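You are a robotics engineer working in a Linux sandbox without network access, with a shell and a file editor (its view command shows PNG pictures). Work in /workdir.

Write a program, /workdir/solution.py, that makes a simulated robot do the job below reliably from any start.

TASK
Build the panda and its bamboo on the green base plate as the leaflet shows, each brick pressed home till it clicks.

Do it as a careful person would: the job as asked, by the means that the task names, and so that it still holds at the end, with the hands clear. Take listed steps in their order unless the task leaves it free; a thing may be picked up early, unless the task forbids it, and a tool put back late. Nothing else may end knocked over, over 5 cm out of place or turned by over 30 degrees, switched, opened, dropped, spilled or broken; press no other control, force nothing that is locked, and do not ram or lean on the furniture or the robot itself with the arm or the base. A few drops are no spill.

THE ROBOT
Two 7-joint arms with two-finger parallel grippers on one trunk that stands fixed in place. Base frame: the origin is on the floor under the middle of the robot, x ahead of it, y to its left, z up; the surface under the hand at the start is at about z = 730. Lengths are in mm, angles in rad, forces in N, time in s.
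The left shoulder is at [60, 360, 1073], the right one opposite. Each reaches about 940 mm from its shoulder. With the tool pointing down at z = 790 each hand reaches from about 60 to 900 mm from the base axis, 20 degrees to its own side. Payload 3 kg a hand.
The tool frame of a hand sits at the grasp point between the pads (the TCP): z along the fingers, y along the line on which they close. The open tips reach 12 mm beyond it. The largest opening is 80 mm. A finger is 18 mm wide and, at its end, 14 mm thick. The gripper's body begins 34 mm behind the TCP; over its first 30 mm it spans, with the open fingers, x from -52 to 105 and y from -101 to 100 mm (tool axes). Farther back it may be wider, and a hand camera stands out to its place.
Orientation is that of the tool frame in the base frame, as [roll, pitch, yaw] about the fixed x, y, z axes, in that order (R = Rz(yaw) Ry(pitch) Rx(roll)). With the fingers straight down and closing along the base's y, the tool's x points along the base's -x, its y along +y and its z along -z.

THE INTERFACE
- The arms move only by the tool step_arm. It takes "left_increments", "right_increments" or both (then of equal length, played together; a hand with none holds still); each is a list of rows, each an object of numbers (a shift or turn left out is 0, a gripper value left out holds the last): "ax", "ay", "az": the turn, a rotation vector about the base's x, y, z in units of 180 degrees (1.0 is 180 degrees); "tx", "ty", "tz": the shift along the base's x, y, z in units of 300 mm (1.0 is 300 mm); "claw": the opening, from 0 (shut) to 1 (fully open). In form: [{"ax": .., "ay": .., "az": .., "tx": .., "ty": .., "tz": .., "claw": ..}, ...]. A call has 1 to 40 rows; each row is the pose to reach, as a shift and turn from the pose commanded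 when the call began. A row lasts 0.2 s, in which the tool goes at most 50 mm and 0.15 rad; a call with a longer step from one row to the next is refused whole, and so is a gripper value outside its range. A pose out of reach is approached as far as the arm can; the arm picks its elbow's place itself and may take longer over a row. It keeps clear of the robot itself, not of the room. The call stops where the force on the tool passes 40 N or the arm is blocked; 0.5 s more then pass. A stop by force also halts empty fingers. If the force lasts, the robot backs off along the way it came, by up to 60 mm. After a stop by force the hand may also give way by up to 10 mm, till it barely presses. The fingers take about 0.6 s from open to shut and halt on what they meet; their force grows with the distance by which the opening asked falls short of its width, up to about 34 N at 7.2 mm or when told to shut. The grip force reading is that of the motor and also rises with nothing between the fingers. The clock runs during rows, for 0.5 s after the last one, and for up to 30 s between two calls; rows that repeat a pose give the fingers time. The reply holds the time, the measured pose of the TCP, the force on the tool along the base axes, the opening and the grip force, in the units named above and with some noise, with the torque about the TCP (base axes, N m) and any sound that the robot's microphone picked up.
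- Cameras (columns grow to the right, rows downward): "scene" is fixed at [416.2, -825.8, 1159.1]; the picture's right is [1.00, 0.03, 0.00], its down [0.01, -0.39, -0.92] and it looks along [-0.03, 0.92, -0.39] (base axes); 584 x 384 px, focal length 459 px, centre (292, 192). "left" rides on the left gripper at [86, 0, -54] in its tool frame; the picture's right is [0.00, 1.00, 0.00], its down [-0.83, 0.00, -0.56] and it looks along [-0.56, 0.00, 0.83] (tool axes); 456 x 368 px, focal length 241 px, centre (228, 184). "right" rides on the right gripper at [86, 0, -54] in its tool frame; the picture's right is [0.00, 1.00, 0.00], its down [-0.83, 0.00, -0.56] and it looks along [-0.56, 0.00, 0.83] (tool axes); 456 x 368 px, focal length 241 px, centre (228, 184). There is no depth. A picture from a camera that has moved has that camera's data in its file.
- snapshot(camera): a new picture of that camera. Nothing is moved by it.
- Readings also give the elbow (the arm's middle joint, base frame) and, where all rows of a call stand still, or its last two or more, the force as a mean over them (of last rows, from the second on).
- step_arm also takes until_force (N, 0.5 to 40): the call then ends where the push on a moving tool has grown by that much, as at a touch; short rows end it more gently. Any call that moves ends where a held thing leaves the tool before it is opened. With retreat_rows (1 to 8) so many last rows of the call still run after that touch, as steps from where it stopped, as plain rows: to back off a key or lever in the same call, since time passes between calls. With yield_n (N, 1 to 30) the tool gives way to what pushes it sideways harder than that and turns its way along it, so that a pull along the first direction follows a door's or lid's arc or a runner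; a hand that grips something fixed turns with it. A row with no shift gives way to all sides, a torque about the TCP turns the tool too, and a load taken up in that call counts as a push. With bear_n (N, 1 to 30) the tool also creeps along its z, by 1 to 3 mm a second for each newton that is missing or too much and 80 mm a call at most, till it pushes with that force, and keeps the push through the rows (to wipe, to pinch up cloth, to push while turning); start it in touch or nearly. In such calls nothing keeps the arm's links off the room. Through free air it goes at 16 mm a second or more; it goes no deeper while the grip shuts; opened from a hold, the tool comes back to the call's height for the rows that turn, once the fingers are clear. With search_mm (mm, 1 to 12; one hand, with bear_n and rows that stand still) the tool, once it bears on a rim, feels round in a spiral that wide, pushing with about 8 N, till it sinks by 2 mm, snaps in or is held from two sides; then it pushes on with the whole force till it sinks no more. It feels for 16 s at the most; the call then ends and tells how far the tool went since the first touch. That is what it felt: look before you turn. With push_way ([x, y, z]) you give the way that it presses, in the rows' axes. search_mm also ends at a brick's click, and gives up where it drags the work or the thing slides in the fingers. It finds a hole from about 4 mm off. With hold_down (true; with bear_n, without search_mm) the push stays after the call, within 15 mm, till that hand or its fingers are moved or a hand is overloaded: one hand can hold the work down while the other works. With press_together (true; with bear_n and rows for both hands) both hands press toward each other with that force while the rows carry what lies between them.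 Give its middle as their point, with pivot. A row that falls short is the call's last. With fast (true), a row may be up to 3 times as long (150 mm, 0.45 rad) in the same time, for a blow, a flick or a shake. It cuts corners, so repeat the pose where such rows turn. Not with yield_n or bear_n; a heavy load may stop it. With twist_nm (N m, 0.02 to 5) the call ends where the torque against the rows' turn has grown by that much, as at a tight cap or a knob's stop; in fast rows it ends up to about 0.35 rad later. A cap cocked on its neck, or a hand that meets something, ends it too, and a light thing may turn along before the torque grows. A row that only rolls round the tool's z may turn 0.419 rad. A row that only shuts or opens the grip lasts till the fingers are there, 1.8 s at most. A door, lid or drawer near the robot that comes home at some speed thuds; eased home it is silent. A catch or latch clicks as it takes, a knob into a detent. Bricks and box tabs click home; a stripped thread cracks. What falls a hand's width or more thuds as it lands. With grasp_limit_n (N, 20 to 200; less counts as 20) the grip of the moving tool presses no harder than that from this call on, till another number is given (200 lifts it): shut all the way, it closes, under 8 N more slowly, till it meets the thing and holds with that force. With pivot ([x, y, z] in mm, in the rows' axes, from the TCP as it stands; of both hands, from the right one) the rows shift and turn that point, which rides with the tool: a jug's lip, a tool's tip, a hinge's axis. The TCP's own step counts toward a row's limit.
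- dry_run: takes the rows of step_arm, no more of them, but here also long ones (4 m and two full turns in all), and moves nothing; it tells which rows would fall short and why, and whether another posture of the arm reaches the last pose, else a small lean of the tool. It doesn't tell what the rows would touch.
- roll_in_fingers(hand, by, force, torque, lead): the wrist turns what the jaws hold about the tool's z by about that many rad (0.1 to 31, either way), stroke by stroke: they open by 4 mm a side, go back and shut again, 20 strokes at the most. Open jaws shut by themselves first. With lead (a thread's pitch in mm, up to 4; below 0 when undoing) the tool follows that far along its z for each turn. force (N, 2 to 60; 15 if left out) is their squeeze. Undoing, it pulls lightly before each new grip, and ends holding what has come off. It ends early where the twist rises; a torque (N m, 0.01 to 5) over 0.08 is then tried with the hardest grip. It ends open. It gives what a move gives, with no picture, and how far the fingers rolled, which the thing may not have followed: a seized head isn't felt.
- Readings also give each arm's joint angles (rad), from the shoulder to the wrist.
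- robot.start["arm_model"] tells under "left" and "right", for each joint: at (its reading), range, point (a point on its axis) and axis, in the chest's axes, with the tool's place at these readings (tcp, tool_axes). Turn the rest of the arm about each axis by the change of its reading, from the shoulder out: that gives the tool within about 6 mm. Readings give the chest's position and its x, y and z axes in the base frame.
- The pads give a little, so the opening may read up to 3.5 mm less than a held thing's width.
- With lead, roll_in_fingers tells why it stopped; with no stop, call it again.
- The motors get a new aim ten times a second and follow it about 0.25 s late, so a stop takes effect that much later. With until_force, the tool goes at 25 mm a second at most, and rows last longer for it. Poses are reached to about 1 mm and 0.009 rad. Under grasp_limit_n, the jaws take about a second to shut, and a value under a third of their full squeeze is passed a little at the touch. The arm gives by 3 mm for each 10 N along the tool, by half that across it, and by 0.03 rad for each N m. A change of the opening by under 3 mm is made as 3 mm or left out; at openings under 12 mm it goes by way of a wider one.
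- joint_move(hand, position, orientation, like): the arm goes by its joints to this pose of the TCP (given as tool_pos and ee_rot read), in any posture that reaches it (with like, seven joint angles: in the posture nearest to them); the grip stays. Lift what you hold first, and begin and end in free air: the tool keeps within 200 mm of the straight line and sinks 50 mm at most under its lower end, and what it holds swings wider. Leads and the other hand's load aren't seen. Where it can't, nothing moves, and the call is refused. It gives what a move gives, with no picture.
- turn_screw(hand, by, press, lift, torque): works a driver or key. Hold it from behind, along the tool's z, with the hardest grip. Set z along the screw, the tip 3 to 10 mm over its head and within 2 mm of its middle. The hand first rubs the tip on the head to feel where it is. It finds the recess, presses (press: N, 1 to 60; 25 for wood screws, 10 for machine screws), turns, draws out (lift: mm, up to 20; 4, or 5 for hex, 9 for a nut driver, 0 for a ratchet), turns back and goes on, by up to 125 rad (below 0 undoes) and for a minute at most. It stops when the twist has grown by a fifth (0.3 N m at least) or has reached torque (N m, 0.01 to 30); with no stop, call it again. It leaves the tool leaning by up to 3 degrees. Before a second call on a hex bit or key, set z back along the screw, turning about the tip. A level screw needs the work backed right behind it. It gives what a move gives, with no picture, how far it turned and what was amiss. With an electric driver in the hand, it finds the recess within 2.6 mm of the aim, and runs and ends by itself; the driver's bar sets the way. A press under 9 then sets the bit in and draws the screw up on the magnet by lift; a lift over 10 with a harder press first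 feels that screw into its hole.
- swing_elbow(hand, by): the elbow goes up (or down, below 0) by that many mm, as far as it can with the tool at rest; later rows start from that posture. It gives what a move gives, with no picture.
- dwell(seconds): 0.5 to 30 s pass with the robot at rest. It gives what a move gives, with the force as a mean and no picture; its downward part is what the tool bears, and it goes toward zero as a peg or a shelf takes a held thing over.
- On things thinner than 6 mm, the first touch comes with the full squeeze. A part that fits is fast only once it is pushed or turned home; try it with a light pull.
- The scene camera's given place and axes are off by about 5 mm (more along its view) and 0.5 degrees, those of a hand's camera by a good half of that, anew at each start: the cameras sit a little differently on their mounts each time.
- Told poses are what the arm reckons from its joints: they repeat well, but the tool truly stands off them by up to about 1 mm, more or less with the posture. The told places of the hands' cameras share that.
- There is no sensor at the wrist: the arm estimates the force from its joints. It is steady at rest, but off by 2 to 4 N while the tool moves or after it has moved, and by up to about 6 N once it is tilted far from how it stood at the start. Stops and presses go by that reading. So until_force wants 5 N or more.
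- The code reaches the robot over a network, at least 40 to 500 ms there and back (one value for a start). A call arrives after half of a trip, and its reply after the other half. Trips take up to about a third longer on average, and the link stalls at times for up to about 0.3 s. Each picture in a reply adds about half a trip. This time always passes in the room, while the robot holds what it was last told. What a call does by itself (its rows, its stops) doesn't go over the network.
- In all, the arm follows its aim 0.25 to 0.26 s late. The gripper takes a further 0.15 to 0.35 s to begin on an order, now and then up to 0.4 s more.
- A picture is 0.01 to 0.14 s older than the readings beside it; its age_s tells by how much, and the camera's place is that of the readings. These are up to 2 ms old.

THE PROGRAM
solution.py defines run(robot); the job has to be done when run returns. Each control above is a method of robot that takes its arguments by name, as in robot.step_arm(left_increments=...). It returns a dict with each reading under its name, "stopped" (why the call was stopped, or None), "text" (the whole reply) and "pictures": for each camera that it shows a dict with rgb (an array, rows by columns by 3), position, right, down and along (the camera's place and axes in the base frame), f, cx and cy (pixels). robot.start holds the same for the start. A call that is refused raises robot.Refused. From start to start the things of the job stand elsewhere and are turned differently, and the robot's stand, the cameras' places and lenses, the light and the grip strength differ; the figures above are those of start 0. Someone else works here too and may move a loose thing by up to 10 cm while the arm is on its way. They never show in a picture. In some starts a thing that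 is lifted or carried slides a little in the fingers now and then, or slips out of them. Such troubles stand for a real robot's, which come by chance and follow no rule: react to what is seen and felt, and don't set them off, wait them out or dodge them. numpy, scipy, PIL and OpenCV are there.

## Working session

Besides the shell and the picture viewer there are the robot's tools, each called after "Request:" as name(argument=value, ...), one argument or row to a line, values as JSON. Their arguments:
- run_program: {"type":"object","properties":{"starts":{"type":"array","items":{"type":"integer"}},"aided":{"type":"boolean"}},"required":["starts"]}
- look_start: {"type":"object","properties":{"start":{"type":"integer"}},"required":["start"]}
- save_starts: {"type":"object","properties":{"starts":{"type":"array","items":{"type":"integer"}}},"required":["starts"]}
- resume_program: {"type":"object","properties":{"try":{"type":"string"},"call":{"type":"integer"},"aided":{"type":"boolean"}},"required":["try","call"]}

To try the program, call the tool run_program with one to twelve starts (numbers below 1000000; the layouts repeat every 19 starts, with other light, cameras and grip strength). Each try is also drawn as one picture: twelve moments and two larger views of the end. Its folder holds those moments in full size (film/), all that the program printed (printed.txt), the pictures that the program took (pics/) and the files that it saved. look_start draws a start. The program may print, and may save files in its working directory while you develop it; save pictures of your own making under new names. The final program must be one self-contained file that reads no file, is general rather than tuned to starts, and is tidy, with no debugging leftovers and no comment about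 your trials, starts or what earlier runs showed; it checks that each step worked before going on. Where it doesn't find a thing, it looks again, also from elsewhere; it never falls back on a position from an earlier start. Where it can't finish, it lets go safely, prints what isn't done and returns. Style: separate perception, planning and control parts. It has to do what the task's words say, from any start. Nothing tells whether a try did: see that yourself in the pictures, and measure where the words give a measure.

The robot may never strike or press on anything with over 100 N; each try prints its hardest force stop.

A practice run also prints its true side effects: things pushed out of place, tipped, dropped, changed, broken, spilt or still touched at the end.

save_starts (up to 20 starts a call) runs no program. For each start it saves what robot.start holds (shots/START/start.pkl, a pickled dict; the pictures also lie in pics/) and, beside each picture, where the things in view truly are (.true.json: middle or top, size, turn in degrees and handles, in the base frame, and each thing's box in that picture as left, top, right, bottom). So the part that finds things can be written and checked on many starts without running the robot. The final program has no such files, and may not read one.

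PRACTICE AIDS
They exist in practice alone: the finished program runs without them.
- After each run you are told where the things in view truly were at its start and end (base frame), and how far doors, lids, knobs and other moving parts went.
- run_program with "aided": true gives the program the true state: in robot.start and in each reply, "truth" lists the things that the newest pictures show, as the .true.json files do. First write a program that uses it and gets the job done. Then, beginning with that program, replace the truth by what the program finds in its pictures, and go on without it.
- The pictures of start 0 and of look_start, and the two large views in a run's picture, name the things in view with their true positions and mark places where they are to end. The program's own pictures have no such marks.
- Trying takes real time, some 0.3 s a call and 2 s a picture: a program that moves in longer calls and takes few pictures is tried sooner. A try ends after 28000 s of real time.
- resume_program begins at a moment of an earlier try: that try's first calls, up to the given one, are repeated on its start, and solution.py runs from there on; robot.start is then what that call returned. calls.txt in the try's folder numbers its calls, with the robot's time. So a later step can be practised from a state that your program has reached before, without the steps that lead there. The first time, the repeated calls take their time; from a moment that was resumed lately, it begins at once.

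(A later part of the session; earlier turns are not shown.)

```bash
cd /workdir; awk '/== seat 13 /{p=1} /== seat 14/{exit} p' runs/038_start142/log.txt | grep -v "text\|fingers" | sed 's/  */ /g; s/stopped in row/row/; s/the force on the tool passed its limit//; s/(the readings.*//' | cut -c1-150; echo;  awk '/== seat 13 /{p=1} /== seat 14/{exit} p' runs/038_start132/log.txt | awk '/feel 27/{p=1} p' | grep -v "text\|fingers" | sed 's/  */ /g; s/stopped in row/row/; s/the force on the tool passed its limit//; s/(the readings.*//' | cut -c1-150
```

```text
 646.9 == seat 13 white 2x6 brick cpu 89 21:10:08 call 376
 646.9 move right white 2x6 brick direct [ 530. -295.5 756.3] w 32.0 lean 0 up [0. 0. 1.]
 649.7 #60 identify white 2x6 brick -> [ 530.1 -294.7 736.8] [ 0.1 0.8 -0. 0.4 -0.1 3.1]
 653.0 feel 7 free left [ 0.4 -1.4 -0.2] F [0.2 0.2 0.9] w 42.6
 657.4 #61 held 0.74 [-0.3 -0.2 -0.2 0.2 -0.2 -1.9]
 657.4 #61 build 0.63 [ 0.2 0.2 0.1 0.1 -0.4 -2.4]
 659.6 feel 7 free left [-0.1 -0.8 -0.2] F [ 0.5 -0.9 0.7] w 31.0 rel [0.4 0.1 8.8] [ 1.6 0.4 -2.8]
 660.4 lower_onto [ 0.3 -0.5 0.9] rel [-0.4 -0.9 7.8] [-0.4 0.4 -2.8]
 661.3 lower_onto [-0.3 -0.5 0.6] rel [-0.6 0.9 7.2] [ 1.6 1.4 -2.8]
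 662.2 lower_onto [0.3 0.7 0.9] rel [-0.5 -0.6 6.1] [-0.4 0.4 -2.8]
 664.5 feel 27.0 touch left [ 3.2 1.2 13.7] F [ 1.3 -1.4 0. ] w 31.0 rel [-0.5 -0.2 2.4] [-0.4 0.4 -2.8]
 665.9 feel 35 free left [1.9 0.6 6.7] F [-4.3 -6.8 30.8] w 31.0 rel [-0.6 -0.3 0.4] [-14.4 15.4 0.2]
 667.0 press_held [-1.4 -2.5 6.7] rel [-0.7 -0.1 0.5] [-14.4 15.4 2.2]
 667.0 #62 held 0.72 [-0. 0.1 -0.1 0.6 -0. 1.6]
 675.0 feel 5 touch left [-0. -0. 6.1] F [0.2 0.9 1.3] w 0.0
 676.2 HEARD click, pop, pop
 676.2 STOP row 3 (right hand):  at 44 N 
 677.4 STOP row 3 (right hand):  at 50 N 
 677.4 bear [-0.5 -2. 3.5]
 678.9 knead 30.0 h 0.5 [ 0.1 -0. 0. ] lean 0
 682.0 feel 5 touch left [ 0.3 -1.1 5.6] F [0.3 1.4 2.1] w 0.0
 685.9 HEARD pop, pop
 685.9 STOP row 9 (right hand):  at 42 N 
 685.9 bear [-2.8 1.6 5.7]
 687.3 knead 30.0 h 0.5 [0.4 0.1 0. ] lean 0
 690.2 feel 5 touch left [-0.1 -0.6 5.7] F [0.6 0.4 1.5] w 0.0
 691.3 HEARD click
 691.3 STOP row 2 (right hand):  at 45 N 
 692.4 STOP row 3 (right hand):  at 43 N 
 692.4 bear [-1.7 -0.1 3.7]
 693.9 knead 30.0 h 0.2 [0.4 1. 0. ] lean 0
 693.9 tipheight 0.2 13 0 owed 3
 696.1 #63 build 0.65 [ 0.7 1.1 -0. -0.3 2.7 -2.1]
 696.1 #63 LEAN [ 0.1 -0.1]
 701.3 feel 5 touch left [0.5 0.8 5.1] F [ 0.2 -0.8 2.8] w 0.0
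 702.3 STOP row 2 (right hand):  at 50 N 
 703.5 STOP row 3 (right hand):  at 45 N 
 703.5 bear [ 0.1 -0.3 3. ]
 704.9 knead 30.0 h 0.3 [-0. 0.2 0. ] lean 0
 708.2 feel 5 touch left [0.8 0.5 5.2] F [-0.4 0.1 0. ] w 0.0
 713.1 bear [-1.2 -2.7 32.4]
 714.6 knead 30.0 h 0.0 [ 0. -0.4 0. ] lean 0
 717.6 feel 5 touch left [ 0.3 -0.6 5.4] F [0.1 0.5 2.6] w 0.0
 718.7 STOP row 2 (right hand):  at 50 N 
 719.8 STOP row 3 (right hand):  at 43 N 
 719.8 bear [-1.2 -0.3 4.1]
 721.3 knead 30.0 h 0.3 [ 0.9 -0.2 0. ] lean 0
 721.3 tipheight 0.3 13 0 owed 3

 802.8 feel 27.0 touch left [ 2.4 3.5 17.9] F [2.6 0.6 2.2] w 30.6 rel [ 0. -0.4 2.6] [5.6 7.1 0.3]
 804.5 feel 35 free left [ 2.1 2.4 11. ] F [ 1.9 -1.8 22.5] w 30.6 rel [-0.2 -0.6 2.5] [ 10.6 -13.1 6.2]
 805.4 feel 35 free left [ 2.1 2.7 10.2] F [ 0.2 -0.1 20.8] w 30.6 rel [-0.3 -0.7 1.6] [-13.4 14.1 8.3]
 806.3 feel 35 free left [ 2. 2.5 10.8] F [ 0.4 -0.4 22.5] w 30.6 rel [-0.3 -0.7 1.3] [-15.4 -17.1 7.3]
 807.2 feel 35 free left [ 2.2 2.2 10.2] F [ 2.8 -0.4 18.9] w 30.6 rel [-0.3 -0.4 0.5] [ 7.6 20.1 8.3]
 808.3 press_held [1.8 3.8 2.7] rel [-0.1 -0.4 0.6] [ 8.6 18.1 14.3]
 808.3 #82 held 0.68 [-0.4 -0.1 0.2 0.4 0. -1.4]
 816.2 feel 5 touch left [0.5 0.8 6.2] F [1.2 1.1 3.1] w 0.0
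 821.2 HEARD pop, click
 821.2 bear [ 0.7 2.1 29.3]
 822.7 knead 30.0 h 0.0 [-0.7 -0.9 0. ] lean 0
 825.9 feel 5 touch left [-0.1 -0.4 5.3] F [-0.7 1.3 2.1] w 0.0
 830.9 bear [ 3.1 0.7 29.8]
 832.5 knead 30.0 h 0.1 [-0.3 -0.3 0. ] lean 0
 835.8 feel 5 touch left [-0.5 -0.4 5.3] F [1.1 2.6 1.5] w 0.0
 840.8 bear [-3.3 0.9 30.9]
 842.3 knead 30.0 h 0.1 [ 0.5 -0.4 0. ] lean 0
 842.3 tipheight 0.1 13 0 owed 1
 851.1 #83 build 0.50 [ 0. -0.3 0.3 0.9 1.5 10.9]
 851.1 #83 LEAN [ 0. -0.]
 857.5 feel 5 touch left [ 1.4 -0.1 5.3] F [1.1 0.3 1.2] w 0.0
 858.7 STOP row 3 (left hand):  at 45 N 
 859.8 STOP row 3 (left hand):  at 55 N 
 859.8 bear [ 0.9 -0.4 4.7]
 861.3 HEARD pop
 861.3 knead 30.0 h 0.6 [-0.7 -0.8 0. ] lean 0
 864.5 HEARD click
 864.5 feel 5 touch left [-0.1 0.6 5.4] F [ 1.6 -0.3 -0.7] w 0.0
 867.2 STOP row 3 (left hand):  at 42 N 
 867.2 bear [-0.4 -0.4 3.6]
 868.7 knead 30.0 h 0.3 [0.1 0.4 0. ] lean 0
 871.8 feel 5 touch left [-0.1 0.8 5.5] F [ 1.3 -1.3 0. ] w 0.0
 872.9 STOP row 3 (left hand):  at 43 N 
 874.0 STOP row 3 (left hand):  at 41 N 
 874.0 bear [-0.1 0.7 3. ]
 875.5 knead 30.0 h 0.4 [0.1 0.1 0. ] lean 0
 875.5 tipheight 0.4 13 0 owed 1
```

```bash
cd /workdir; ls; wc -l src/*; cat mk.sh; cat src/m_arm.py
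```

```text
al.py
base.py
debug.py
dev.py
ed.py
exp1.py
exp2.py
exp3.py
hs.py
lat.py
lat2.py
lean.py
lg
loc.py
loc2.py
mk.sh
net
pics
res.py
runs
sheet.py
shots
solution.py
src
st
start0
t.py
t2.py
unused.py
v
x_bear.py
x_fault.py
x_head.py
x_lean.py
x_press.py
x_pry.py
x_q.py
x_reach.py
x_res.py
x_retreat.py
x_stick.py
   203 src/a_model.py
   308 src/b_edges.py
   151 src/c_colour.py
   122 src/d_table.py
   316 src/e_locate.py
   175 src/h_path.py
   336 src/i_grips.py
   175 src/m_arm.py
   228 src/n_scout.py
   423 src/o_builder.py
  2437 total
#!/bin/bash
# mk.sh [final]: builds solution.py from src
cd /workdir
python3 - "$1" <<'PY'
import glob,sys
s='\n\n\n'.join(open(f).read().strip('\n') for f in sorted(glob.glob('src/[a-y]_*.py')))+'\n'
if sys.argv[1]!='final': s+=open('debug.py').read()
if sys.argv[1] not in ('','final'): s+=open(sys.argv[1]).read()
open('solution.py','w').write(s)
PY
mkdir -p /tmp/imp && cd /tmp/imp && python3 -c "import runpy; runpy.run_path('/workdir/solution.py')" && python3 -m pyflakes /workdir/solution.py 2>/dev/null | head
# ======================================================================================
# Control: one arm with its camera
# ======================================================================================

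ARM_STIFFNESS = 1230.0      # N for each rad that the aim lies under the hand, as seen from the shoulder
OUTWARD_STRAY = 0.27        # mm for each mm that the arm gives
KNEAD_ANGLE = 0.027
SMALLEST_STEPS = np.array([1, 1, 1, 0.009, 0.009, 0.009])


class Setback(Exception):
    """A step didn't work; the job can go on after a new look."""


class Arm:
    """Moves one hand to absolute poses and takes its pictures."""

    def __init__(self, robot, side, sounds):
        self.robot, self.side, self.sounds = robot, side, sounds
        self.sign = 1 if side == "left" else -1
        self.shoulder = np.array(robot.start["arm_model"][side]["point"][0]) + robot.start["chest position"]
        self.height_error = 0.0             # of this arm's readings against the other's
        self.read(robot.start)
        self.aim = self.tool                # the pose commanded last
        told = robot.start["pictures"][side]
        axes = Rotation.from_matrix(np.stack([told["right"], told["down"], told["along"]], 1)).as_matrix()
        self.mount = inverse(self.tool) @ pose(told["position"], axes)
        self.tint = None                    # of the mat, in this camera
        self.kind = self.held = None        # the brick in the fingers, and its pose in the tool frame
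        self.bias = np.zeros(2)             # by which this hand has been missing the studs, along its x and y
        self.parked = False
        self.was_stopped = False            # by something that wasn't expected in its way

    def read(self, reply):
        def reading(name):
            return np.array(reply[f"{self.side}_{name}"], float)
        self.tool = pose(reading("tool_pos") - self.height_error * UP, Rotation.from_euler("xyz", reading("ee_rot")).as_matrix())
        self.force = reading("wrist_force")
        self.opening = float(reading("gripper_width"))
        self.stopped = bool(reply.get("stopped"))
        self.listen(reply)
        if "left the tool" in str(reply.get("stopped")):
            self.kind = self.held = None
            self.aim = self.tool
            raise Setback("the brick slipped out of the fingers")

    def correct_height(self, error):
        self.height_error += error
        self.tool, self.aim = raised(self.tool, -error), raised(self.aim, -error)

    def listen(self, reply):
        self.sounds.extend(re.findall("click|pop", str(reply.get("heard"))))

    def rows(self, poses, opening=None):
        steps = np.array([difference(target, self.aim) for target in poses])
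        for last, step in zip(steps[:-1, 3:], steps[1:, 3:]):
            if last @ step < -1:            # past half a turn, the turn is counted on
                step -= 2 * np.pi * unit(step)
        steps /= [300.0] * 3 + [np.pi] * 3
        claw = {} if opening is None else {"claw": float(np.clip(opening / FULL_OPENING, 0, 1))}
        return {f"{self.side}_increments": [dict(zip(("tx", "ty", "tz", "ax", "ay", "az"), map(float, step)), **claw)
                                            for step in steps]}

    def play(self, poses, opening=None, **options):
        """One call through these poses. Tells whether it ran to its end."""
        self.read(self.robot.step_arm(**self.rows(poses, opening), **options))
        self.aim = self.tool if self.stopped else poses[-1]
        self.parked = False
        return not self.stopped

    def follow(self, path, opening=None):
        """Goes through the poses in free air. Tells whether the arm reached the last."""
        while path:
            count = next((i for i, p in enumerate(path[:40]) if np.linalg.norm(difference(p, self.aim)[3:]) > 2.8), 40)
            if not self.play(path[:count], opening):
                self.was_stopped = True
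                raise Setback(f"the {self.side} hand was stopped on its way")
            path = path[count:]
        miss = difference(self.tool, self.aim)
        if np.linalg.norm(miss[:3]) > 2.5 or np.linalg.norm(miss[3:]) > 0.02:
            self.aim = self.tool
        return np.linalg.norm(miss[:3]) < 5 and np.linalg.norm(miss[3:]) < 0.05

    def line_to(self, *targets):
        states = np.array([unwound(self, tool) for tool in (self.aim, *targets)])
        return [row for index in range(len(targets)) for row in rows_along(states[index:index + 2])]

    def route_to(self, goal, room, clearance):
        load = finger_points(0, FULL_OPENING)
        if self.kind:
            load = np.r_[load, apply(self.held, brick_surface(self.kind))]
        return plan_route(self, room, self.aim, goal, load, clearance)

    def reaches(self, *goals):
        """Whether the arm can go to these poses in turn, each time coming from above."""
        path, last = [], self.aim
        for goal in goals:
            ends = np.array([unwound(self, last), unwound(self, raised(goal, 50))])
            states = np.linspace(*ends, int(abs(ends[1, 6] - ends[0, 6]) / 0.8) + 3)[1:]
            outward = states[:-1, :2] - self.shoulder[:2]
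            states[:-1, :2] += outward * np.maximum(330 / np.linalg.norm(outward, axis=1, keepdims=True) - 1, 0)
            path += [*map(wound, states), goal]
            last = goal
        try:
            return "fall short" not in self.robot.dry_run(**self.rows(path))["text"]
        except self.robot.Refused:
            return False

    def feel_along(self, targets, step, force, opening=None):
        """Goes through the poses in steps of so many mm. Tells whether it met something on the way."""
        path = []
        for start, target in zip([self.aim, *targets], targets):
            change = difference(target, start)
            count = int(max(np.linalg.norm(change[:3]) / step, np.linalg.norm(change[3:]) / 0.06)) + 1
            path += [nudged(start, change * i / count) for i in range(1, count + 1)]
        return not self.play(path, opening, until_force=force)

    def give(self, touch):
        """The shift of aim for each N of a push straight down. The arm gives, and strays outward."""
        inward = np.r_[self.shoulder[:2] - touch[:2, 3], 0]
        return (OUTWARD_STRAY * unit(inward) - UP) * max(np.linalg.norm(inward), 440) / ARM_STIFFNESS

    def load(self, give):
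        """The push that the lag of the hand behind its aim stands for."""
        return (self.aim - self.tool)[2, 3] / give[2]

    def knead(self, touch, give, force, shift=(0, 0, 0)):
        """Bears down with the fingertips, shifts them with what is under them, and rocks them so that each stud takes the push.

        Gives the height over touch at which they came to rest. Where they meet nothing, that is 5 mm under it.
        """
        if not self.feel_along([raised(touch, -5)], 2, 5):
            self.rise(14)
            return -5.0
        loaded, tip = pose(0.7 * force * give) @ self.aim, pose((0, 0, TIP_REACH))
        self.play([loaded, *(pose(np.multiply(shift, share)) @ loaded for share in (0, 0.5, 1))])
        rocked = [self.aim @ tip @ pose(rotation=turn(KNEAD_ANGLE * np.array(corner))) @ inverse(tip)
                  for corner in ((1, 1, 0), (-1, 1, 0), (-1, -1, 0), (1, -1, 0)) for _ in range(2)]
        self.play([self.aim] * 3 + rocked + [self.aim] * 3, bear_n=force, push_way=unit(give).tolist())
        height, eased = self.tool[2, 3] - touch[2, 3], pose(-force * give) @ self.aim
        self.play([pose(force / 2 * give) @ eased, eased, raised(eased, 6), raised(eased, 14)])
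        self.aim = pose(-self.load(give) * give) @ self.aim         # as far as it crept while bearing
        return height

    def rise(self, height):
        self.follow(self.line_to(raised(self.aim, height)))

    def height_over(self, home):
        return (self.tool @ self.held - home)[2, 3]

    def trim_steps(self, target):
        """The change of aim that takes the hand from where it is to the target, in the arm's own smallest steps."""
        steps = difference(target, self.tool) / SMALLEST_STEPS
        return np.trunc(steps + 0.38 * np.sign(steps)) * SMALLEST_STEPS

    def set_fingers(self, opening):
        self.play([self.aim], opening)

    def look(self):
        reply = self.robot.snapshot(camera=self.side)
        self.listen(reply)
        view = View(reply["pictures"][self.side], self.tool, self.mount)
        for hull in finger_hulls(self.opening):
            view.hidden |= view.outline(apply(self.tool, hull), grow=3)
        return view

    def hidden_with_load(self, view):
        if self.kind is None:
            return view.hidden
        return view.hidden | view.outline(apply(self.tool @ self.held, loose_model(self.kind).corners()), grow=3)

    def camera_over(self, point, distance, yaw, lean=0.0):
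        """The hand's pose in which its camera looks at the point from that far."""
        rotation = hand_rotation(yaw, lean)
        return pose(point - rotation @ apply(self.mount, (0, 0, distance)), rotation)
```

```bash
cd /workdir; cat src/o_builder.py
```

```text
# ======================================================================================
# Control: handling the bricks
# ======================================================================================

LOOK_HEIGHT = 45.0          # of the hand over its grip, for the close look
PAD_GIVE = 1.5              # by which the opening may read under the width of a brick that is held square
RELEASE_RISE = 25.0         # takes the fingers clear of a brick that they have let go
NEIGHBOUR_GAP = 2.5         # kept to the bricks beside a seat on the way down
NEIGHBOUR_PUSH = 0.5        # then they serve as a guide
HOME_HEIGHT = 1.3           # heights of a brick over its seat: what counts as home,
ENGAGED_HEIGHT = 2.0        # and up to which it surely has the studs in it
STUD_FORCE = 2.3            # that it takes to push one stud in
GRIP_HOLDS = 27.0           # under a harder push a brick slides in the fingers
LIGHTEST_PRESS, HARDEST_PRESS = 18.0, 30.0
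UPRIGHT_WITHIN = 1.2        # how far the panda's top may seem to stand off its place
ROCK_ANGLE = 0.018
SEARCH_OFFSETS = ((0, 0), (-1, 0), (1, 0), (0, 1), (0, -1), (-2, 0), (2, 0))    # along the hand's x and y


class Builder(Scout):
    def __init__(self, robot):
        super().__init__(robot)
        self.mislaid = None                 # the kind of a brick that is out of the stock, and where it was last
        self.upset = False                  # by a setback that is yet to be made good
        self.leaning = False                # the panda, when it was last looked at
        self.lean_allowed = UPRIGHT_WITHIN + 0.3    # before a brick is set on it; grows, lest a false reading halt the job
        self.tried = []                     # picks that have been begun and haven't ended with a brick in the fingers
        self.counted = self.debt = 0        # seated bricks and clicks owed, when the list of sounds was begun

    # ---- Taking a brick and putting it down --------------------------------------------

    def first_in_reach(self, moves, most):
        moves = (move for move in moves if not any(is_near(move.pick, pick) for pick in self.tried[:-1]))
        for move in islice(unlike(moves, same_move), most):
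            if self.can_reach(move.arm, *(goal for goal in (move.pick, move.place) if goal is not None)):
                return move
        return None

    def any_move_with(self, bricks):
        """A move that takes one of these bricks, wherever to."""
        for daring, brick in product((False, True), bricks):
            for arms, most in ((self.arms, 6), (self.arms[:1], 30), (self.arms[1:], 30)):
                move = self.first_in_reach(loose_moves(self.scene, brick, arms, daring), most)
                if move:
                    return move
        return None

    def choose_move(self, seat):
        """The next move towards filling the seat: right or clear away a brick, take one straight to the seat, or shift one."""
        scene, arms = self.scene, self.arms
        scene.sort_out()
        for brick in scene.loose:
            move = brick.tumbled and (self.first_in_reach(rolling_moves(scene, brick, arms), 6) or self.any_move_with([brick]))
            if move:
                return move
        move = self.any_move_with(soon_shut_in(scene, arms))
        if move:
            return move
        bricks = sorted((brick for brick in scene.loose if brick.kind == seat.kind and not brick.spare and not brick.tumbled),
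                        key=lambda brick: np.linalg.norm(brick.pose[:2, 3] - scene.plate[:2, 3]))
        for brick in bricks:
            move = self.first_in_reach(direct_moves(scene, seat, brick, arms), 6)
            if move:
                return move
        move = bricks and self.any_move_with(in_the_way(scene, seat) + bricks)
        if move:
            return move
        scene.loose = [brick for brick in scene.loose if brick not in bricks[:1]]
        self.mislaid, self.tried = (seat.kind, (bricks[0].pose if bricks else scene.plate)[:3, 3]), []
        return None

    def approach(self, move, seat):
        """Brings the hand over the brick for a close look. Gives the move as that corrects it, or None if it needs a new plan."""
        scene, arm, old = self.scene, move.arm, move.brick
        self.tried.append(move.pick)
        self.go(arm, raised(move.pick, LOOK_HEIGHT), move.opening)
        if old.tumbled:
            return move
        view = arm.look()
        sighting = identify_loose(view, colour_maps(view, arm.tint), scene.table, old)
        scene.loose.remove(old)
        if sighting is None:
            self.mislaid = old.kind, old.pose[:3, 3]
            return None
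        brick = LooseBrick([sighting])
        scene.loose.append(brick)
        if brick.kind != old.kind:
            return None
        if move.place is None:
            daring = not Room(scene, brick).admits(move.pick, move.width, move.opening)
            moves = loose_moves(scene, brick, [arm], daring)
        else:
            moves = direct_moves(scene, seat, brick, [arm])
        for new in islice(moves, 60):
            change = difference(new.pick, move.pick)
            if np.linalg.norm(change[:3]) < 14 and np.linalg.norm(change[3:]) < 0.3:
                return new
        return None

    def pick(self, move):
        arm, brick = move.arm, move.brick
        self.scene.loose.remove(brick)
        self.mislaid = brick.kind, brick.pose[:3, 3]
        touched = arm.feel_along([raised(move.pick, 26), move.pick], 5, 7, move.opening)
        if touched and arm.tool[2, 3] > move.pick[2, 3] + 2:
            raise Setback("a finger met something on its way down")
        arm.set_fingers(0)
        for _ in range(3):                  # a thin plate that is caught cocked sinks into the pads, and may cling to them
            if is_thin(brick.kind) and PAD_GIVE < move.width - arm.opening < 4.5:
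                arm.set_fingers(move.opening)
                arm.set_fingers(0)
        if not move.width - 4.5 - 3 * brick.tumbled < arm.opening < move.opening - 2 * PICK_GAP + 2:
            raise Setback("the fingers missed the brick")
        arm.kind, arm.held = brick.kind, inverse(arm.tool) @ brick.pose
        if arm.opening < move.width + 1:    # else it is caught askew, by its corners
            arm.held = squared_in_fingers(arm.kind, arm.held)
        self.tried = []

    def check_held(self, arm):
        """Looks at the brick in the fingers. Gives the view."""
        if arm.opening < PITCH - 4:
            arm.kind = arm.held = None
            raise Setback("the brick slipped out of the fingers")
        view = arm.look()
        arm.held = inverse(arm.tool) @ locate_held(view, arm.kind, arm.held).pose
        if is_thin(arm.kind):
            arm.held = squared_in_fingers(arm.kind, arm.held)
        return view

    def put_down(self, arm, up):
        """Lays the held brick on a free part of the mat, with this direction of it up."""
        scene, kind = self.scene, arm.kind
        over_spot, exact = laying(kind, arm.held, round(arm.opening), up)
        tools = islice(unlike(put_downs(scene, arm, over_spot, self.arms), same_posture), 30)
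        tool = next((tool for tool in tools if self.can_reach(arm, tool)), None)
        if tool is None:
            raise Setback("there is no room to put the brick down")
        self.go(arm, raised(tool, 20))
        arm.feel_along([raised(tool, -5 if exact else -1)], 3, 5)
        laid = arm.tool @ arm.held
        self.mislaid = kind, laid[:3, 3]
        self.release(arm)
        if exact and up[2] > 0.9:
            scene.loose.append(LooseBrick([Sighting(kind, flat_pose(*laid[:2, 3], scene.level, yaw_of(laid)), SURE)]))
            scene.loose[-1].shifted = True
            self.mislaid = None

    def release(self, arm):
        arm.kind = arm.held = None
        arm.set_fingers(min(arm.opening + 2 * RELEASE_GAP + 1, FULL_OPENING))
        arm.rise(RELEASE_RISE)

    # ---- Seating a brick ---------------------------------------------------------------

    def clicks_owed(self):
        """How many seated bricks haven't clicked, or have come loose again with a pop. Below 0 once the held one clicks."""
        return self.debt + len(self.scene.seats) - self.counted + self.sounds.count("pop") - self.sounds.count("click")

    def clicked_last(self):
        return self.sounds[-1:] == ["click"]

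    def settle(self):
        """Begins a new list of sounds. Joints that popped one by one may have shut with a single click."""
        self.debt = int(np.clip(self.clicks_owed(), 0, self.debt + (not self.clicked_last())))
        self.counted = len(self.scene.seats)
        self.sounds.clear()

    def sight_seat(self, arm, seat, hover):
        """Brings the held brick to this offset from its seat and looks at both. Gives the seat's pose; None if out of reach."""
        scene = self.scene
        for _ in range(4):
            ways = seat_ways(scene, seat, arm)
            tools = [pose(hover) @ scene.plate @ local @ inverse(arm.held) for local in ways]
            index = next((i for i, tool in enumerate(tools) if is_near(tool, arm.tool)
                          or self.can_reach(arm, pose(-hover) @ tool)), None)
            if index is None:
                return None
            if not is_near(tools[index], arm.tool):
                self.go(arm, tools[index])
            view = self.check_held(arm)
            fit = locate_build(view, scene.seats, scene.plate, arm.hidden_with_load(view))
            if fit is None:
                self.find_build(arm)
                continue
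            scene.set_plate(fit.pose)
            if seat in PANDA_BODY:
                lean = panda_lean(view, scene.seats, fit.pose, arm.hidden_with_load(view))
                self.leaning = np.linalg.norm(lean) > self.lean_allowed
            if any(local is ways[index] for local in seat_ways(scene, seat, arm)):
                return fit.pose @ ways[index]
        return None

    def lower_onto(self, arm, home, away):
        """Brings the held brick down to just over the studs, and steers out the arm's own error.

        Tells whether the way down was free.
        """
        aside, tool = (pose(away * gap) @ home @ inverse(arm.held) for gap in (NEIGHBOUR_GAP, -NEIGHBOUR_PUSH))
        if arm.feel_along([raised(aside, arm.tool[2, 3] - tool[2, 3] - 4), raised(aside, 12), raised(tool, 9)], 5, 7):
            return False
        for height in (8, 7, 6):
            steps = arm.trim_steps(raised(tool, height))
            if not np.delete(steps, 2).any():
                break
            arm.play([nudged(arm.aim, steps)])
        return True

    def press_held(self, arm, seat, home):
        """Presses the held brick straight towards its home pose, and ends resting lightly on it.

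        If a large brick doesn't sink, rocking eases it onto the studs.
        """
        needed, give = STUD_FORCE * studs_under(seat), arm.give(home) + slant_of(self.scene, seat, home)
        touch, force = raised(arm.aim, 2 - arm.height_over(home)), np.clip(needed + 10, 16, GRIP_HOLDS)
        arm.feel_along([touch, pose((force + 10) * give) @ touch], 1.6, force)
        for corner in ((1, 1), (-1, -1), (1, -1), (-1, 1)):
            height = arm.height_over(home)
            if self.clicks_owed() < 0 or height < HOME_HEIGHT or needed < GRIP_HOLDS / 2:
                break
            rocked = home @ pose(rotation=turn(ROCK_ANGLE * np.array([*corner, 0]))) @ inverse(home)
            arm.feel_along([pose((force - 3) * give) @ raised(rocked @ touch, height - 2)], 2.5, 35)
        if arm.load(give) > 4:
            arm.play([pose((2 - arm.load(give)) * give) @ arm.aim] * 2)

    def is_engaged(self, arm, home):
        """Whether the pressed brick has the studs in it. In doubt it is lifted a little, to see if the build comes along."""
        if self.clicks_owed() < 0:
            return True
        self.check_held(arm)
        height = arm.height_over(home)
        if -3 < height < ENGAGED_HEIGHT:
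            return True
        scene, pressed = self.scene, arm.tool
        arm.play([raised(arm.aim, 8 + pressed[2, 3] - arm.aim[2, 3])] * 2)
        view = arm.look()
        carried = arm.tool @ inverse(pressed) @ scene.plate
        if not hangs(view, scene.seats, scene.plate, carried, (arm.tool @ arm.held)[:3, 3], arm.hidden_with_load(view)):
            return False
        arm.feel_along([raised(arm.aim, -11)], 2, 8)
        return True

    def pressing_spots(self, arm, seat):
        """Poses in which this hand's fingertips can press on a seated brick; none if it is covered or out of reach."""
        return next((tools for tools in islice(pressing_ways(self.scene, seat, arm), 4)
                     if same_posture(tools[0], arm.tool) or self.can_reach(arm, *tools)), ())

    def press_with_fingertips(self, arm, seat, extra):
        """Presses on a seated brick spot by spot, till it is down and no click is owed. Gives its height over the seat."""
        force, height = min(max(STUD_FORCE * studs_under(seat) + 8, LIGHTEST_PRESS) + extra, HARDEST_PRESS), None
        for tool in self.pressing_spots(arm, seat):
            self.go(arm, raised(tool, 10), 0)
            height = arm.knead(tool, arm.give(tool) + slant_of(self.scene, seat, tool), force)
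            if self.clicks_owed() <= 0 and height < HOME_HEIGHT:
                break
        return height

    def leave_seated(self, arm):
        """Lets go of a brick on the build. Should it cling to the fingers, they meet it as they shut, and set it back."""
        for _ in range(3):
            self.release(arm)
            arm.set_fingers(0)
            if arm.opening < PITCH / 2:
                return
            arm.feel_along([raised(arm.aim, -RELEASE_RISE - 2)], 3, 5)
        raise Setback("the brick clings to the fingers")

    def press_home(self, arm, seat, home):
        """Lets go of a brick that is on its studs. Unless it has clicked and is down, the fingertips press it home."""
        scene, height = self.scene, arm.height_over(home)
        scene.seats += (seat,)
        self.mislaid = None
        self.leave_seated(arm)
        for extra in (0, 6):
            if height > HOME_HEIGHT or (self.clicks_owed() > 0 and not (extra and self.clicked_last())):
                felt = self.press_with_fingertips(arm, seat, extra)
                height = height if felt is None else felt
        if height > ENGAGED_HEIGHT + 1.4 or (self.clicks_owed() > 0 and not -3 < height < ENGAGED_HEIGHT + 0.6):
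            scene.seats, self.mislaid = scene.seats[:-1], (seat.kind, home[:3, 3])
            raise Setback("the brick didn't go onto its studs")

    def press_upright(self, lean):
        """Presses on the raised side of the leaning panda, and takes its top back towards its place."""
        scene, shift = self.scene, -lean * min(1, 5 / np.linalg.norm(lean))
        body = [seat for seat in scene.seats if seat in PANDA_BODY]
        body.sort(key=lambda seat: (scene.plate @ seat_pose(seat))[:3, 3] @ unit(lean) - 8 * seat.layer)
        for seat, arm in product(body, sorted(self.arms, key=lambda arm: arm.parked)):
            for tool in self.pressing_spots(arm, seat)[:1]:
                self.go(arm, pose(lean) @ raised(tool, 12), 0)
                arm.knead(pose(lean) @ tool, arm.give(tool) + unit(shift) / 30, LIGHTEST_PRESS + 2, shift)
                return

    def straighten(self):
        """Looks whether the panda leans, and presses it upright for as long as that helps."""
        before = np.inf
        for _ in range(6):
            lean = self.sight_lean()
            self.leaning = np.linalg.norm(lean) > UPRIGHT_WITHIN
            if not self.leaning or np.linalg.norm(lean) > before - 0.3:
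                return
            self.press_upright(lean)
            before = np.linalg.norm(lean)

    def mend(self, extra):
        """Sets the panda upright, then presses on the bricks that lie open, the latest first, till no click is owed."""
        if PANDA_BODY[1] in self.scene.seats:
            self.straighten()
        for seat in reversed(self.scene.seats):
            for arm in sorted(self.arms, key=lambda arm: arm.parked):
                if self.clicks_owed() <= 0 or self.press_with_fingertips(arm, seat, extra) is not None:
                    break
        self.settle()

    def seat_held(self, arm, seat):
        """Tells whether the held brick went onto its seat. If not, it is still held."""
        away, rise = neighbour_side(self.scene, seat)
        hover = away * NEIGHBOUR_GAP + (0, 0, max(22, rise + 8))
        self.settle()
        for offset in SEARCH_OFFSETS:
            home = self.sight_seat(arm, seat, hover)
            if home is None or self.leaning:
                break
            if self.lower_onto(arm, pose(flat_pose(0, 0, 0, yaw_of(arm.tool))[:3, :2] @ (offset - arm.bias)) @ home, away):
                self.press_held(arm, seat, home)
                if self.is_engaged(arm, home):
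                    arm.bias = np.clip(arm.bias - np.multiply(offset, 0.45), -0.9, 0.9)
                    self.press_home(arm, seat, home)
                    return True
            arm.rise(hover[2] - arm.height_over(home) + arm.tool[2, 3] - arm.aim[2, 3])
        return False

    # ---- The job -----------------------------------------------------------------------

    def advance(self, seat):
        """One move towards filling the seat."""
        if self.leaning:
            self.straighten()
            self.leaning, self.lean_allowed = False, self.lean_allowed + 0.5
        if self.mislaid:
            (kind, near), self.mislaid = self.mislaid, None
            self.hunt(kind, near)
        move = self.choose_move(seat)
        move = move and self.approach(move, seat)
        if not move:
            return
        arm, home = move.arm, self.scene.plate @ seat_pose(seat)
        is_in_place = move.brick.kind == seat.kind and np.linalg.norm((move.brick.pose - home)[:3, 3]) < 6
        self.pick(move)
        if is_in_place and self.is_engaged(arm, home):
            self.press_home(arm, seat, home)
        elif move.place is None or not self.seat_held(arm, seat):
            self.put_down(arm, move.up)

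    def recover(self):
        """After a setback, gets the working hand empty and into free air."""
        for arm in self.arms:
            if arm.kind:
                arm.rise(30)
                if arm.was_stopped:
                    self.find_build(arm)
                self.put_down(arm, upper_face(arm.tool @ arm.held))
            elif not arm.parked:
                if self.mislaid:
                    self.mislaid = self.mislaid[0], arm.tool[:3, 3]
                self.release(arm)
                if arm.was_stopped:
                    self.find_build(arm)
            arm.was_stopped = False
        self.upset = False

    def attempt(self, action, *arguments):
        """Does a part of the job. A setback in it is made good before the next."""
        try:
            if self.upset:
                self.recover()
            action(*arguments)
        except self.setbacks as setback:
            print(f"Setback: {setback}.")
            self.upset = True

    def fill(self, seat):
        for _ in range(25):
            self.attempt(self.advance, seat)
            if seat in self.scene.seats:
                return
        raise Setback(f"the {seat.kind.name} of step {seat.step} couldn't be fitted")

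    def build(self):
        self.explore()
        for seat in LEAFLET:
            self.fill(seat)
            if self.clicks_owed() > 0 or seat is LEAFLET[-1]:
                self.attempt(self.mend, 0)
        for _ in range(2):
            if self.clicks_owed() > 0 or self.upset:
                self.attempt(self.mend, 6)

    def withdraw(self):
        """Lays down what a hand still holds, and takes both hands away from the work."""
        for arm in sorted(self.arms, key=lambda arm: arm.parked):
            if arm.kind:
                with suppress(*self.setbacks):
                    self.recover()
            if arm.kind:
                with suppress(*self.setbacks):
                    arm.feel_along([raised(arm.aim, -min(190, arm.height_over(self.scene.plate) + 10))], 5, 5)
                    self.release(arm)
            with suppress(*self.setbacks):
                self.park(arm)


def run(robot):
    builder = Builder(robot)
    try:
        builder.build()
    except Exception as trouble:
        print(f"Giving up: {trouble}.")
    builder.withdraw()
    for seat in LEAFLET[len(builder.scene.seats):]:
        print(f"Not done: the {seat.kind.name} of step {seat.step}.")
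    if builder.clicks_owed() > 0:
        print(f"Not done: the click of {builder.clicks_owed()} of the bricks that are in place.")
    if builder.leaning:
        print("Not done: the panda leans.")
```

```bash
cd /workdir; cat debug.py; cat lg; cat st; ls runs | tail -20
```

```text
# ---------------- development logging (not part of the final program) ----------------
import pickle, sys, time, zlib
np.set_printoptions(precision=1, suppress=True, linewidth=200)
_K = np.array([1, 1, 1, 1e3, 1e3, 1e3])
_S = dict(t=0, views=[], b=None, calls=0, ctx=None)
_LOG = open('log.txt', 'w')
def log(*a):
    print('%6.1f' % _S['t'], *a, file=_LOG); _LOG.flush()
def _wrap(owner, name, after):
    f = owner[name] if isinstance(owner, dict) else getattr(owner, name)
    def g(*a, **k):
        r = f(*a, **k); after(r, *a, **k); return r
    owner.__setitem__(name, g) if isinstance(owner, dict) else setattr(owner, name, g)
def _read(arm, reply):
    _S['t'] = reply['time']
    if _S.get('t0') == 0: _S['t0'] = _S['t']
    if _S['t'] > _S.get('t0', 1e9) + _S.get('patience', 420): raise SystemExit('seat takes too long')
    if reply.get('heard'): log('   HEARD', reply['heard'])
    if reply.get('heard') and 'pop' in reply['heard']: log('   text', [l for l in reply['text'].split('\n') if 'pop' in l or 'click' in l])
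    if reply.get('stopped') and 'as much as was asked' not in reply['stopped']: log('   STOP', reply['stopped'][:200])
_read0 = Arm.read
Arm.read = lambda a, r: (_read(a, r), _read0(a, r))[1]
def _look(v, arm):
    sc = _S['b'].scene
    v.n = len(_S['views']); _S['views'].append(v.n)
    with open('views.pkl', 'ab') as f:
        pickle.dump(dict(n=v.n, png=cv2.imencode('.png', v.rgb)[1], f=v.focal, cx=v.centre[0] + .5, cy=v.centre[1] + .5, tool=v.tool, mount=arm.mount, opening=arm.opening, side=arm.side,
            by=sys._getframe(2).f_code.co_name, kind=arm.kind and arm.kind.name, held=arm.held, plate=sc.plate, seats=len(sc.seats), level=sc.level, tint=arm.tint, t=_S['t']), f)
_wrap(Arm, 'look', _look)
_wrap(Arm, 'reaches', lambda r, arm, *g: r or log('   unreachable', arm.side, [(x[:3, 3], round(np.degrees(unwound(arm, x)[6] - easy_yaw(arm, x[:3, 3]))), round(180 - np.degrees(tilt_of(x))), round(float(strain(arm, x)), 1)) for x in g], _S.get('text', '')[27:150]))
def _feel(r, arm, targets, step, force, opening=None):
    target = targets[-1]
    log('   feel', force, 'touch' if r else 'free', 'left', (arm.tool - target)[:3, 3], 'F', arm.force, 'w', arm.opening, *_rel(arm))
def _rel(arm):
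    if arm.kind and _S['ctx'] is not None:
        d = inverse(_S['fit'] @ seat_pose(_S['ctx'])) @ arm.tool @ arm.held
        if np.abs(d[:3, 3]).max() < 50:
            R = _S['fit'] @ seat_pose(_S['ctx']); R = flat_pose(0, 0, 0, yaw_of(arm.tool))[:3, :3].T @ R[:3, :3]
            return 'rel', R @ d[:3, 3], np.r_[(R @ d[:3, 2])[:2], wrapped(yaw_of(d), np.pi / 2)] * 1e3
    return ()
_wrap(Arm, 'feel_along', _feel)
_wrap(Arm, 'set_fingers', lambda r, arm, o: log('   fingers', o, arm.opening))
_wrap(Arm, 'follow', lambda r, arm, path, opening=None: r or log('   SHORT', arm.side, difference(arm.tool, path[-1]) * _K, arm.tool[:3, 3]))
G = globals()
_wrap(G, 'identify_loose', lambda s, v, m, t, b: log(' #%d identify' % v.n, b.kind.name, '->', *([s.kind.name if s.kind != b.kind else '', s.pose[:3, 3], difference(s.pose, b.pose) * _K] if s else ['NONE'])))
_wrap(G, 'locate_held', lambda f, v, k, h: log(' #%d held' % v.n, '%.2f' % f.support, difference(inverse(v.tool) @ f.pose, h) * _K))
def _build(f, v, seats, plate, *a, **k):
    if f: _S['fit'] = f.pose
    log(' #%d build' % v.n, f and '%.2f' % f.support, f and difference(f.pose, plate) * _K)
_locate_build0 = locate_build
_wrap(G, 'locate_build', _build)
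_wrap(G, 'solve_mount', lambda r, shots, m, l: log('mount', [round(f.support, 2) for _, f in shots], difference(inverse(m) @ r[0], np.eye(4)) * _K, r[1][:3, 3], np.degrees(yaw_of(r[1])), 'discord %.1f' % r[2]))
_wrap(Scene, 'upright_bricks', lambda r, sc, looks: log('stock', len(r), 'of', 19 - len(sc.seats), *['%s(%d %d %d q%.1f%s)' % (b.kind.name[0].upper() + b.kind.name[-9:-6] + 'p' * (b.kind.height < 9), *b.pose[:3, 3], b.quality, ' t%d' % np.degrees(tilt_of(b.pose)) if is_aslant(b.pose) else '') for b in r]))
_wrap(Builder, 'choose_move', lambda r, b, seat: r and log(' move', r.arm.side, r.brick.kind.name, 'direct' if r.place is not None else 'RELOCATE', r.pick[:3, 3], 'w', r.width, 'lean', round(180 - np.degrees(tilt_of(r.pick))), 'up', r.up))
_wrap(Builder, 'explore', lambda r, b: pickle.dump(b.scene.table.__dict__ | {'places': None, '_widened': {}}, open('table.pkl', 'wb')))
_fit_brick = Builder.fill
def _state(b):
    sc = b.scene
    return dict(calls=_S['calls'], arms=[{k: getattr(a, k) for k in ('side', 'sign', 'shoulder', 'aim', 'mount', 'tint', 'parked')} for a in b.arms],
        tools=[a.tool for a in b.arms], openings=[a.opening for a in b.arms], level=sc.level, plate=sc.plate, seats=len(sc.seats),
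        loose=[[(s.kind.name, s.pose, s.quality) for s in x.sightings.values()] for x in sc.loose])
def _fb(self, seat):
    pickle.dump(_state(self), open('state%d.pkl' % LEAFLET.index(seat), 'wb')); _S['setbacks'] = 0
    _S['t0'] = _S['t']; _S['ctx'] = seat; _S['fit'] = self.scene.plate; log('== seat', LEAFLET.index(seat), seat.kind.name, 'cpu %.0f' % time.process_time(), time.strftime('%H:%M:%S'), 'call', _S['calls']); _fit_brick(self, seat)
Builder.fill = _fb
_init = Setback.__init__
def _sb(self, m):
    log('SETBACK', m); _init(self, m); _S['setbacks'] = _S.get('setbacks', 0) + 1
    if _S['setbacks'] > _S.get('limit', 6): raise SystemExit('too many setbacks')
Setback.__init__ = _sb
_binit = Builder.__init__
class _Counted:
    def __init__(self, robot): self._r = robot
    def __getattr__(self, name):
        f = getattr(self._r, name)
        if name in ('start', 'Refused'): return f
        def g(*a, **k):
            _S['calls'] += 1; r = f(*a, **k); _S['text'] = r['text']
            if name != 'step_arm' and r.get('heard'): log('   HEARD in', name, r['heard'])
            return r
        return g
def _bi(self, robot): _S['b'] = self; _binit(self, _Counted(robot))
Builder.__init__ = _bi
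def _played(r, arm, poses, opening=None, **k):
    if sys._getframe(2).f_code.co_name in ('press_held', 'lower_onto') or 'bear_n' in k: log('   ', sys._getframe(2).f_code.co_name.replace('knead', 'bear'), arm.force, *_rel(arm))
_wrap(Arm, 'play', _played)
_wrap(G, 'search_build', lambda f, v, s, p, h=None: log(' #%d SEARCH' % v.n, f and difference(f.pose, p) * _K))
_wrap(Builder, 'pick', lambda r, b, m: _S.__setitem__('picked', m.arm.held))
_wrap(Scene, 'stray_places', lambda r, sc, looks, kind, near, reach: log(' strays', kind.name, [v.n for v, _ in looks], 'near', near, reach, *r[:5]))
_wrap(G, 'locate_stray', lambda r, looks, kind, place, tilt, could: log('  stray fit', kind.name, place, r and ('%.2f' % r.quality, middle_of(kind, r.pose), 'z', r.pose[:3, 2] * 10)))
_wrap(Scout, 'examine', lambda r, b, kind, place, on_build=False: log(' EXAMINE', r, on_build))
_wrap(G, 'hangs', lambda r, v, *a: log(' #%d HANGS' % v.n, r))
_wrap(Builder, 'press_with_fingertips', lambda r, b, arm, seat, extra: r is None or log('   tipheight %.1f' % r, LEAFLET.index(seat), extra, 'owed', b.clicks_owed()))
_wrap(Arm, 'knead', lambda r, arm, touch, give, force, shift=(): log('   knead', force, 'h %.1f' % r, (arm.tool - arm.aim)[:3, 3], 'lean', round(180 - np.degrees(tilt_of(touch))), *shift))
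_wrap(G, 'panda_lean', lambda r, v, s, p, h=None: (h is None or np.linalg.norm(r) > .7) and log(' #%d LEAN' % v.n, (r @ p[:3, :3])[:2]))
_wrap(G, 'soon_shut_in', lambda r, sc, arms: r and log('   SHUTIN', [(b.kind.name, b.pose[:2, 3]) for b in r]))
_wrap(G, 'laying', lambda r, kind, held, width, up: log('   laying', up, r[1], 'lean', round(180 - np.degrees(tilt_of(r[0]))), (r[0] @ held)[:3, 2] * 10))
_build0 = Builder.build
def _build1(b):
    try: _build0(b)
    except Exception:
        import traceback; log('CRASH', traceback.format_exc()); print(traceback.format_exc()[-600:]); raise
    log('== seat 19 end 2x2 x')
Builder.build = _build1
#!/bin/bash
# lg RUN_startN [from-seat] [to-seat] [width]: compact log
awk -v s="${2:--1}" -v e="${3:-99}" '/== seat/{if($4>=s)on=1; if($4>e)exit} s<0||on' /workdir/runs/$1/log.txt | grep -v "fingers\|HEARD click" | sed 's/  */ /g; s/\[ /[/g; s/\. / /g; s/\.\]/]/g; s/ brick//; s/ F \[[^]]*\] w [0-9.]*//; /feel/s/ left \[[^]]*\]//' | cut -c1-${4:-170}
#!/usr/bin/env python3
# st RUN: one line for each seat
import sys,glob,re
for d in sorted(glob.glob(f'/workdir/runs/{sys.argv[1]}*')):
    print(d.split('/')[-1]); out=None; t0=0
    for l in open(d+'/log.txt'):
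        l=re.sub(r'\s+',' ',l).replace('[ ','[').replace('. ',' ').replace('.]',']').replace(' ]',']')
        w=l.split()
        if '== seat' in l:
            if out and (len(sys.argv)>2 or not re.fullmatch(r'.{5,8}( [LR]-reloc down)? [LR]( slid\([^)]*\))?( p\([^)]*\)( r\S+)* HANGF)?( CLICK)? p\([^)]*\)( r\S+)*( HANGT p\([^)]*\))?( CLICK)?( r\S+)?( k\S+)?',out)): print(out,'%ds'%(float(w[0])-t0))
            t0=float(w[0]); out=f'{w[3]:>2} {w[4][0].upper()}{w[5]}{"p"*(w[6]=="plate")}'
        elif out is None: continue
        elif w[1]=='move': out+=' '+w[2][0].upper()+('' if 'direct' in l else '-reloc')
        elif w[1]=='feel':
            m=re.search(r'rel \[(\S+) (\S+) (\S+)\]',l)
            if w[2]=='35': out+=' r'+m[3] if m else ' r?'
            elif not m and float(w[2])>26: out+=' tip'
            elif m and w[2] not in('7','5'): out+=' p(%s %s %s)'%m.groups()
            elif m and w[3]=='touch' and w[2]=='7': out+=' met'+m[3]
            elif w[2]=='5' and 'w 0.0' not in l and 'w 0 ' not in l: out+=' down'
        elif w[1]=='HEARD': out+=' '+' '.join(w[2:]).upper()
        elif 'TRUE-held' in l:
            m=re.search(r'held (\S+) \[(\S+) (\S+) (\S+)',l); out+=' T%s(%s %s %s)'%m.groups()
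        elif len(w)>2 and w[2]=='held':
            m=re.search(r'held (\S+) \[(\S+) (\S+) (\S+) (\S+) (\S+)',l)
            if abs(float(m[2]))>.5 or abs(float(m[4]))>1.3 or abs(float(m[6]))>9: out+=' slid(%s %s %s)'%(m[2],m[4],m[6])
        elif 'SETBACK' in l: out+=' !'+' '.join(w[2:])[4:28]
        elif 'EXAMINE' in l: out+=' EX'+w[2][0]
        elif 'HANGS' in l: out+=' HANG'+w[3][0]
        elif 'tipheight' in l: out+='[%s]%s'%(w[3],w[2])
        elif w[1]=='knead': out+=' k'
        elif 'LEAN' in l: out+=' LEAN'+l.split('LEAN ')[1].strip()
        elif 'SHUTIN' in l: out+=' SHUTIN'
        elif 'NONE' in l: out+=' NONE'
        elif 'SEARCH' in l: out+=' SEARCH'
    print(out)
037_start124
037_start125
037_start126
037_start127
037_start128
037_start129
037_start130
037_start131
038_start132
038_start133
038_start134
038_start135
038_start136
038_start137
038_start138
038_start139
038_start140
038_start141
038_start142
038_start143
```

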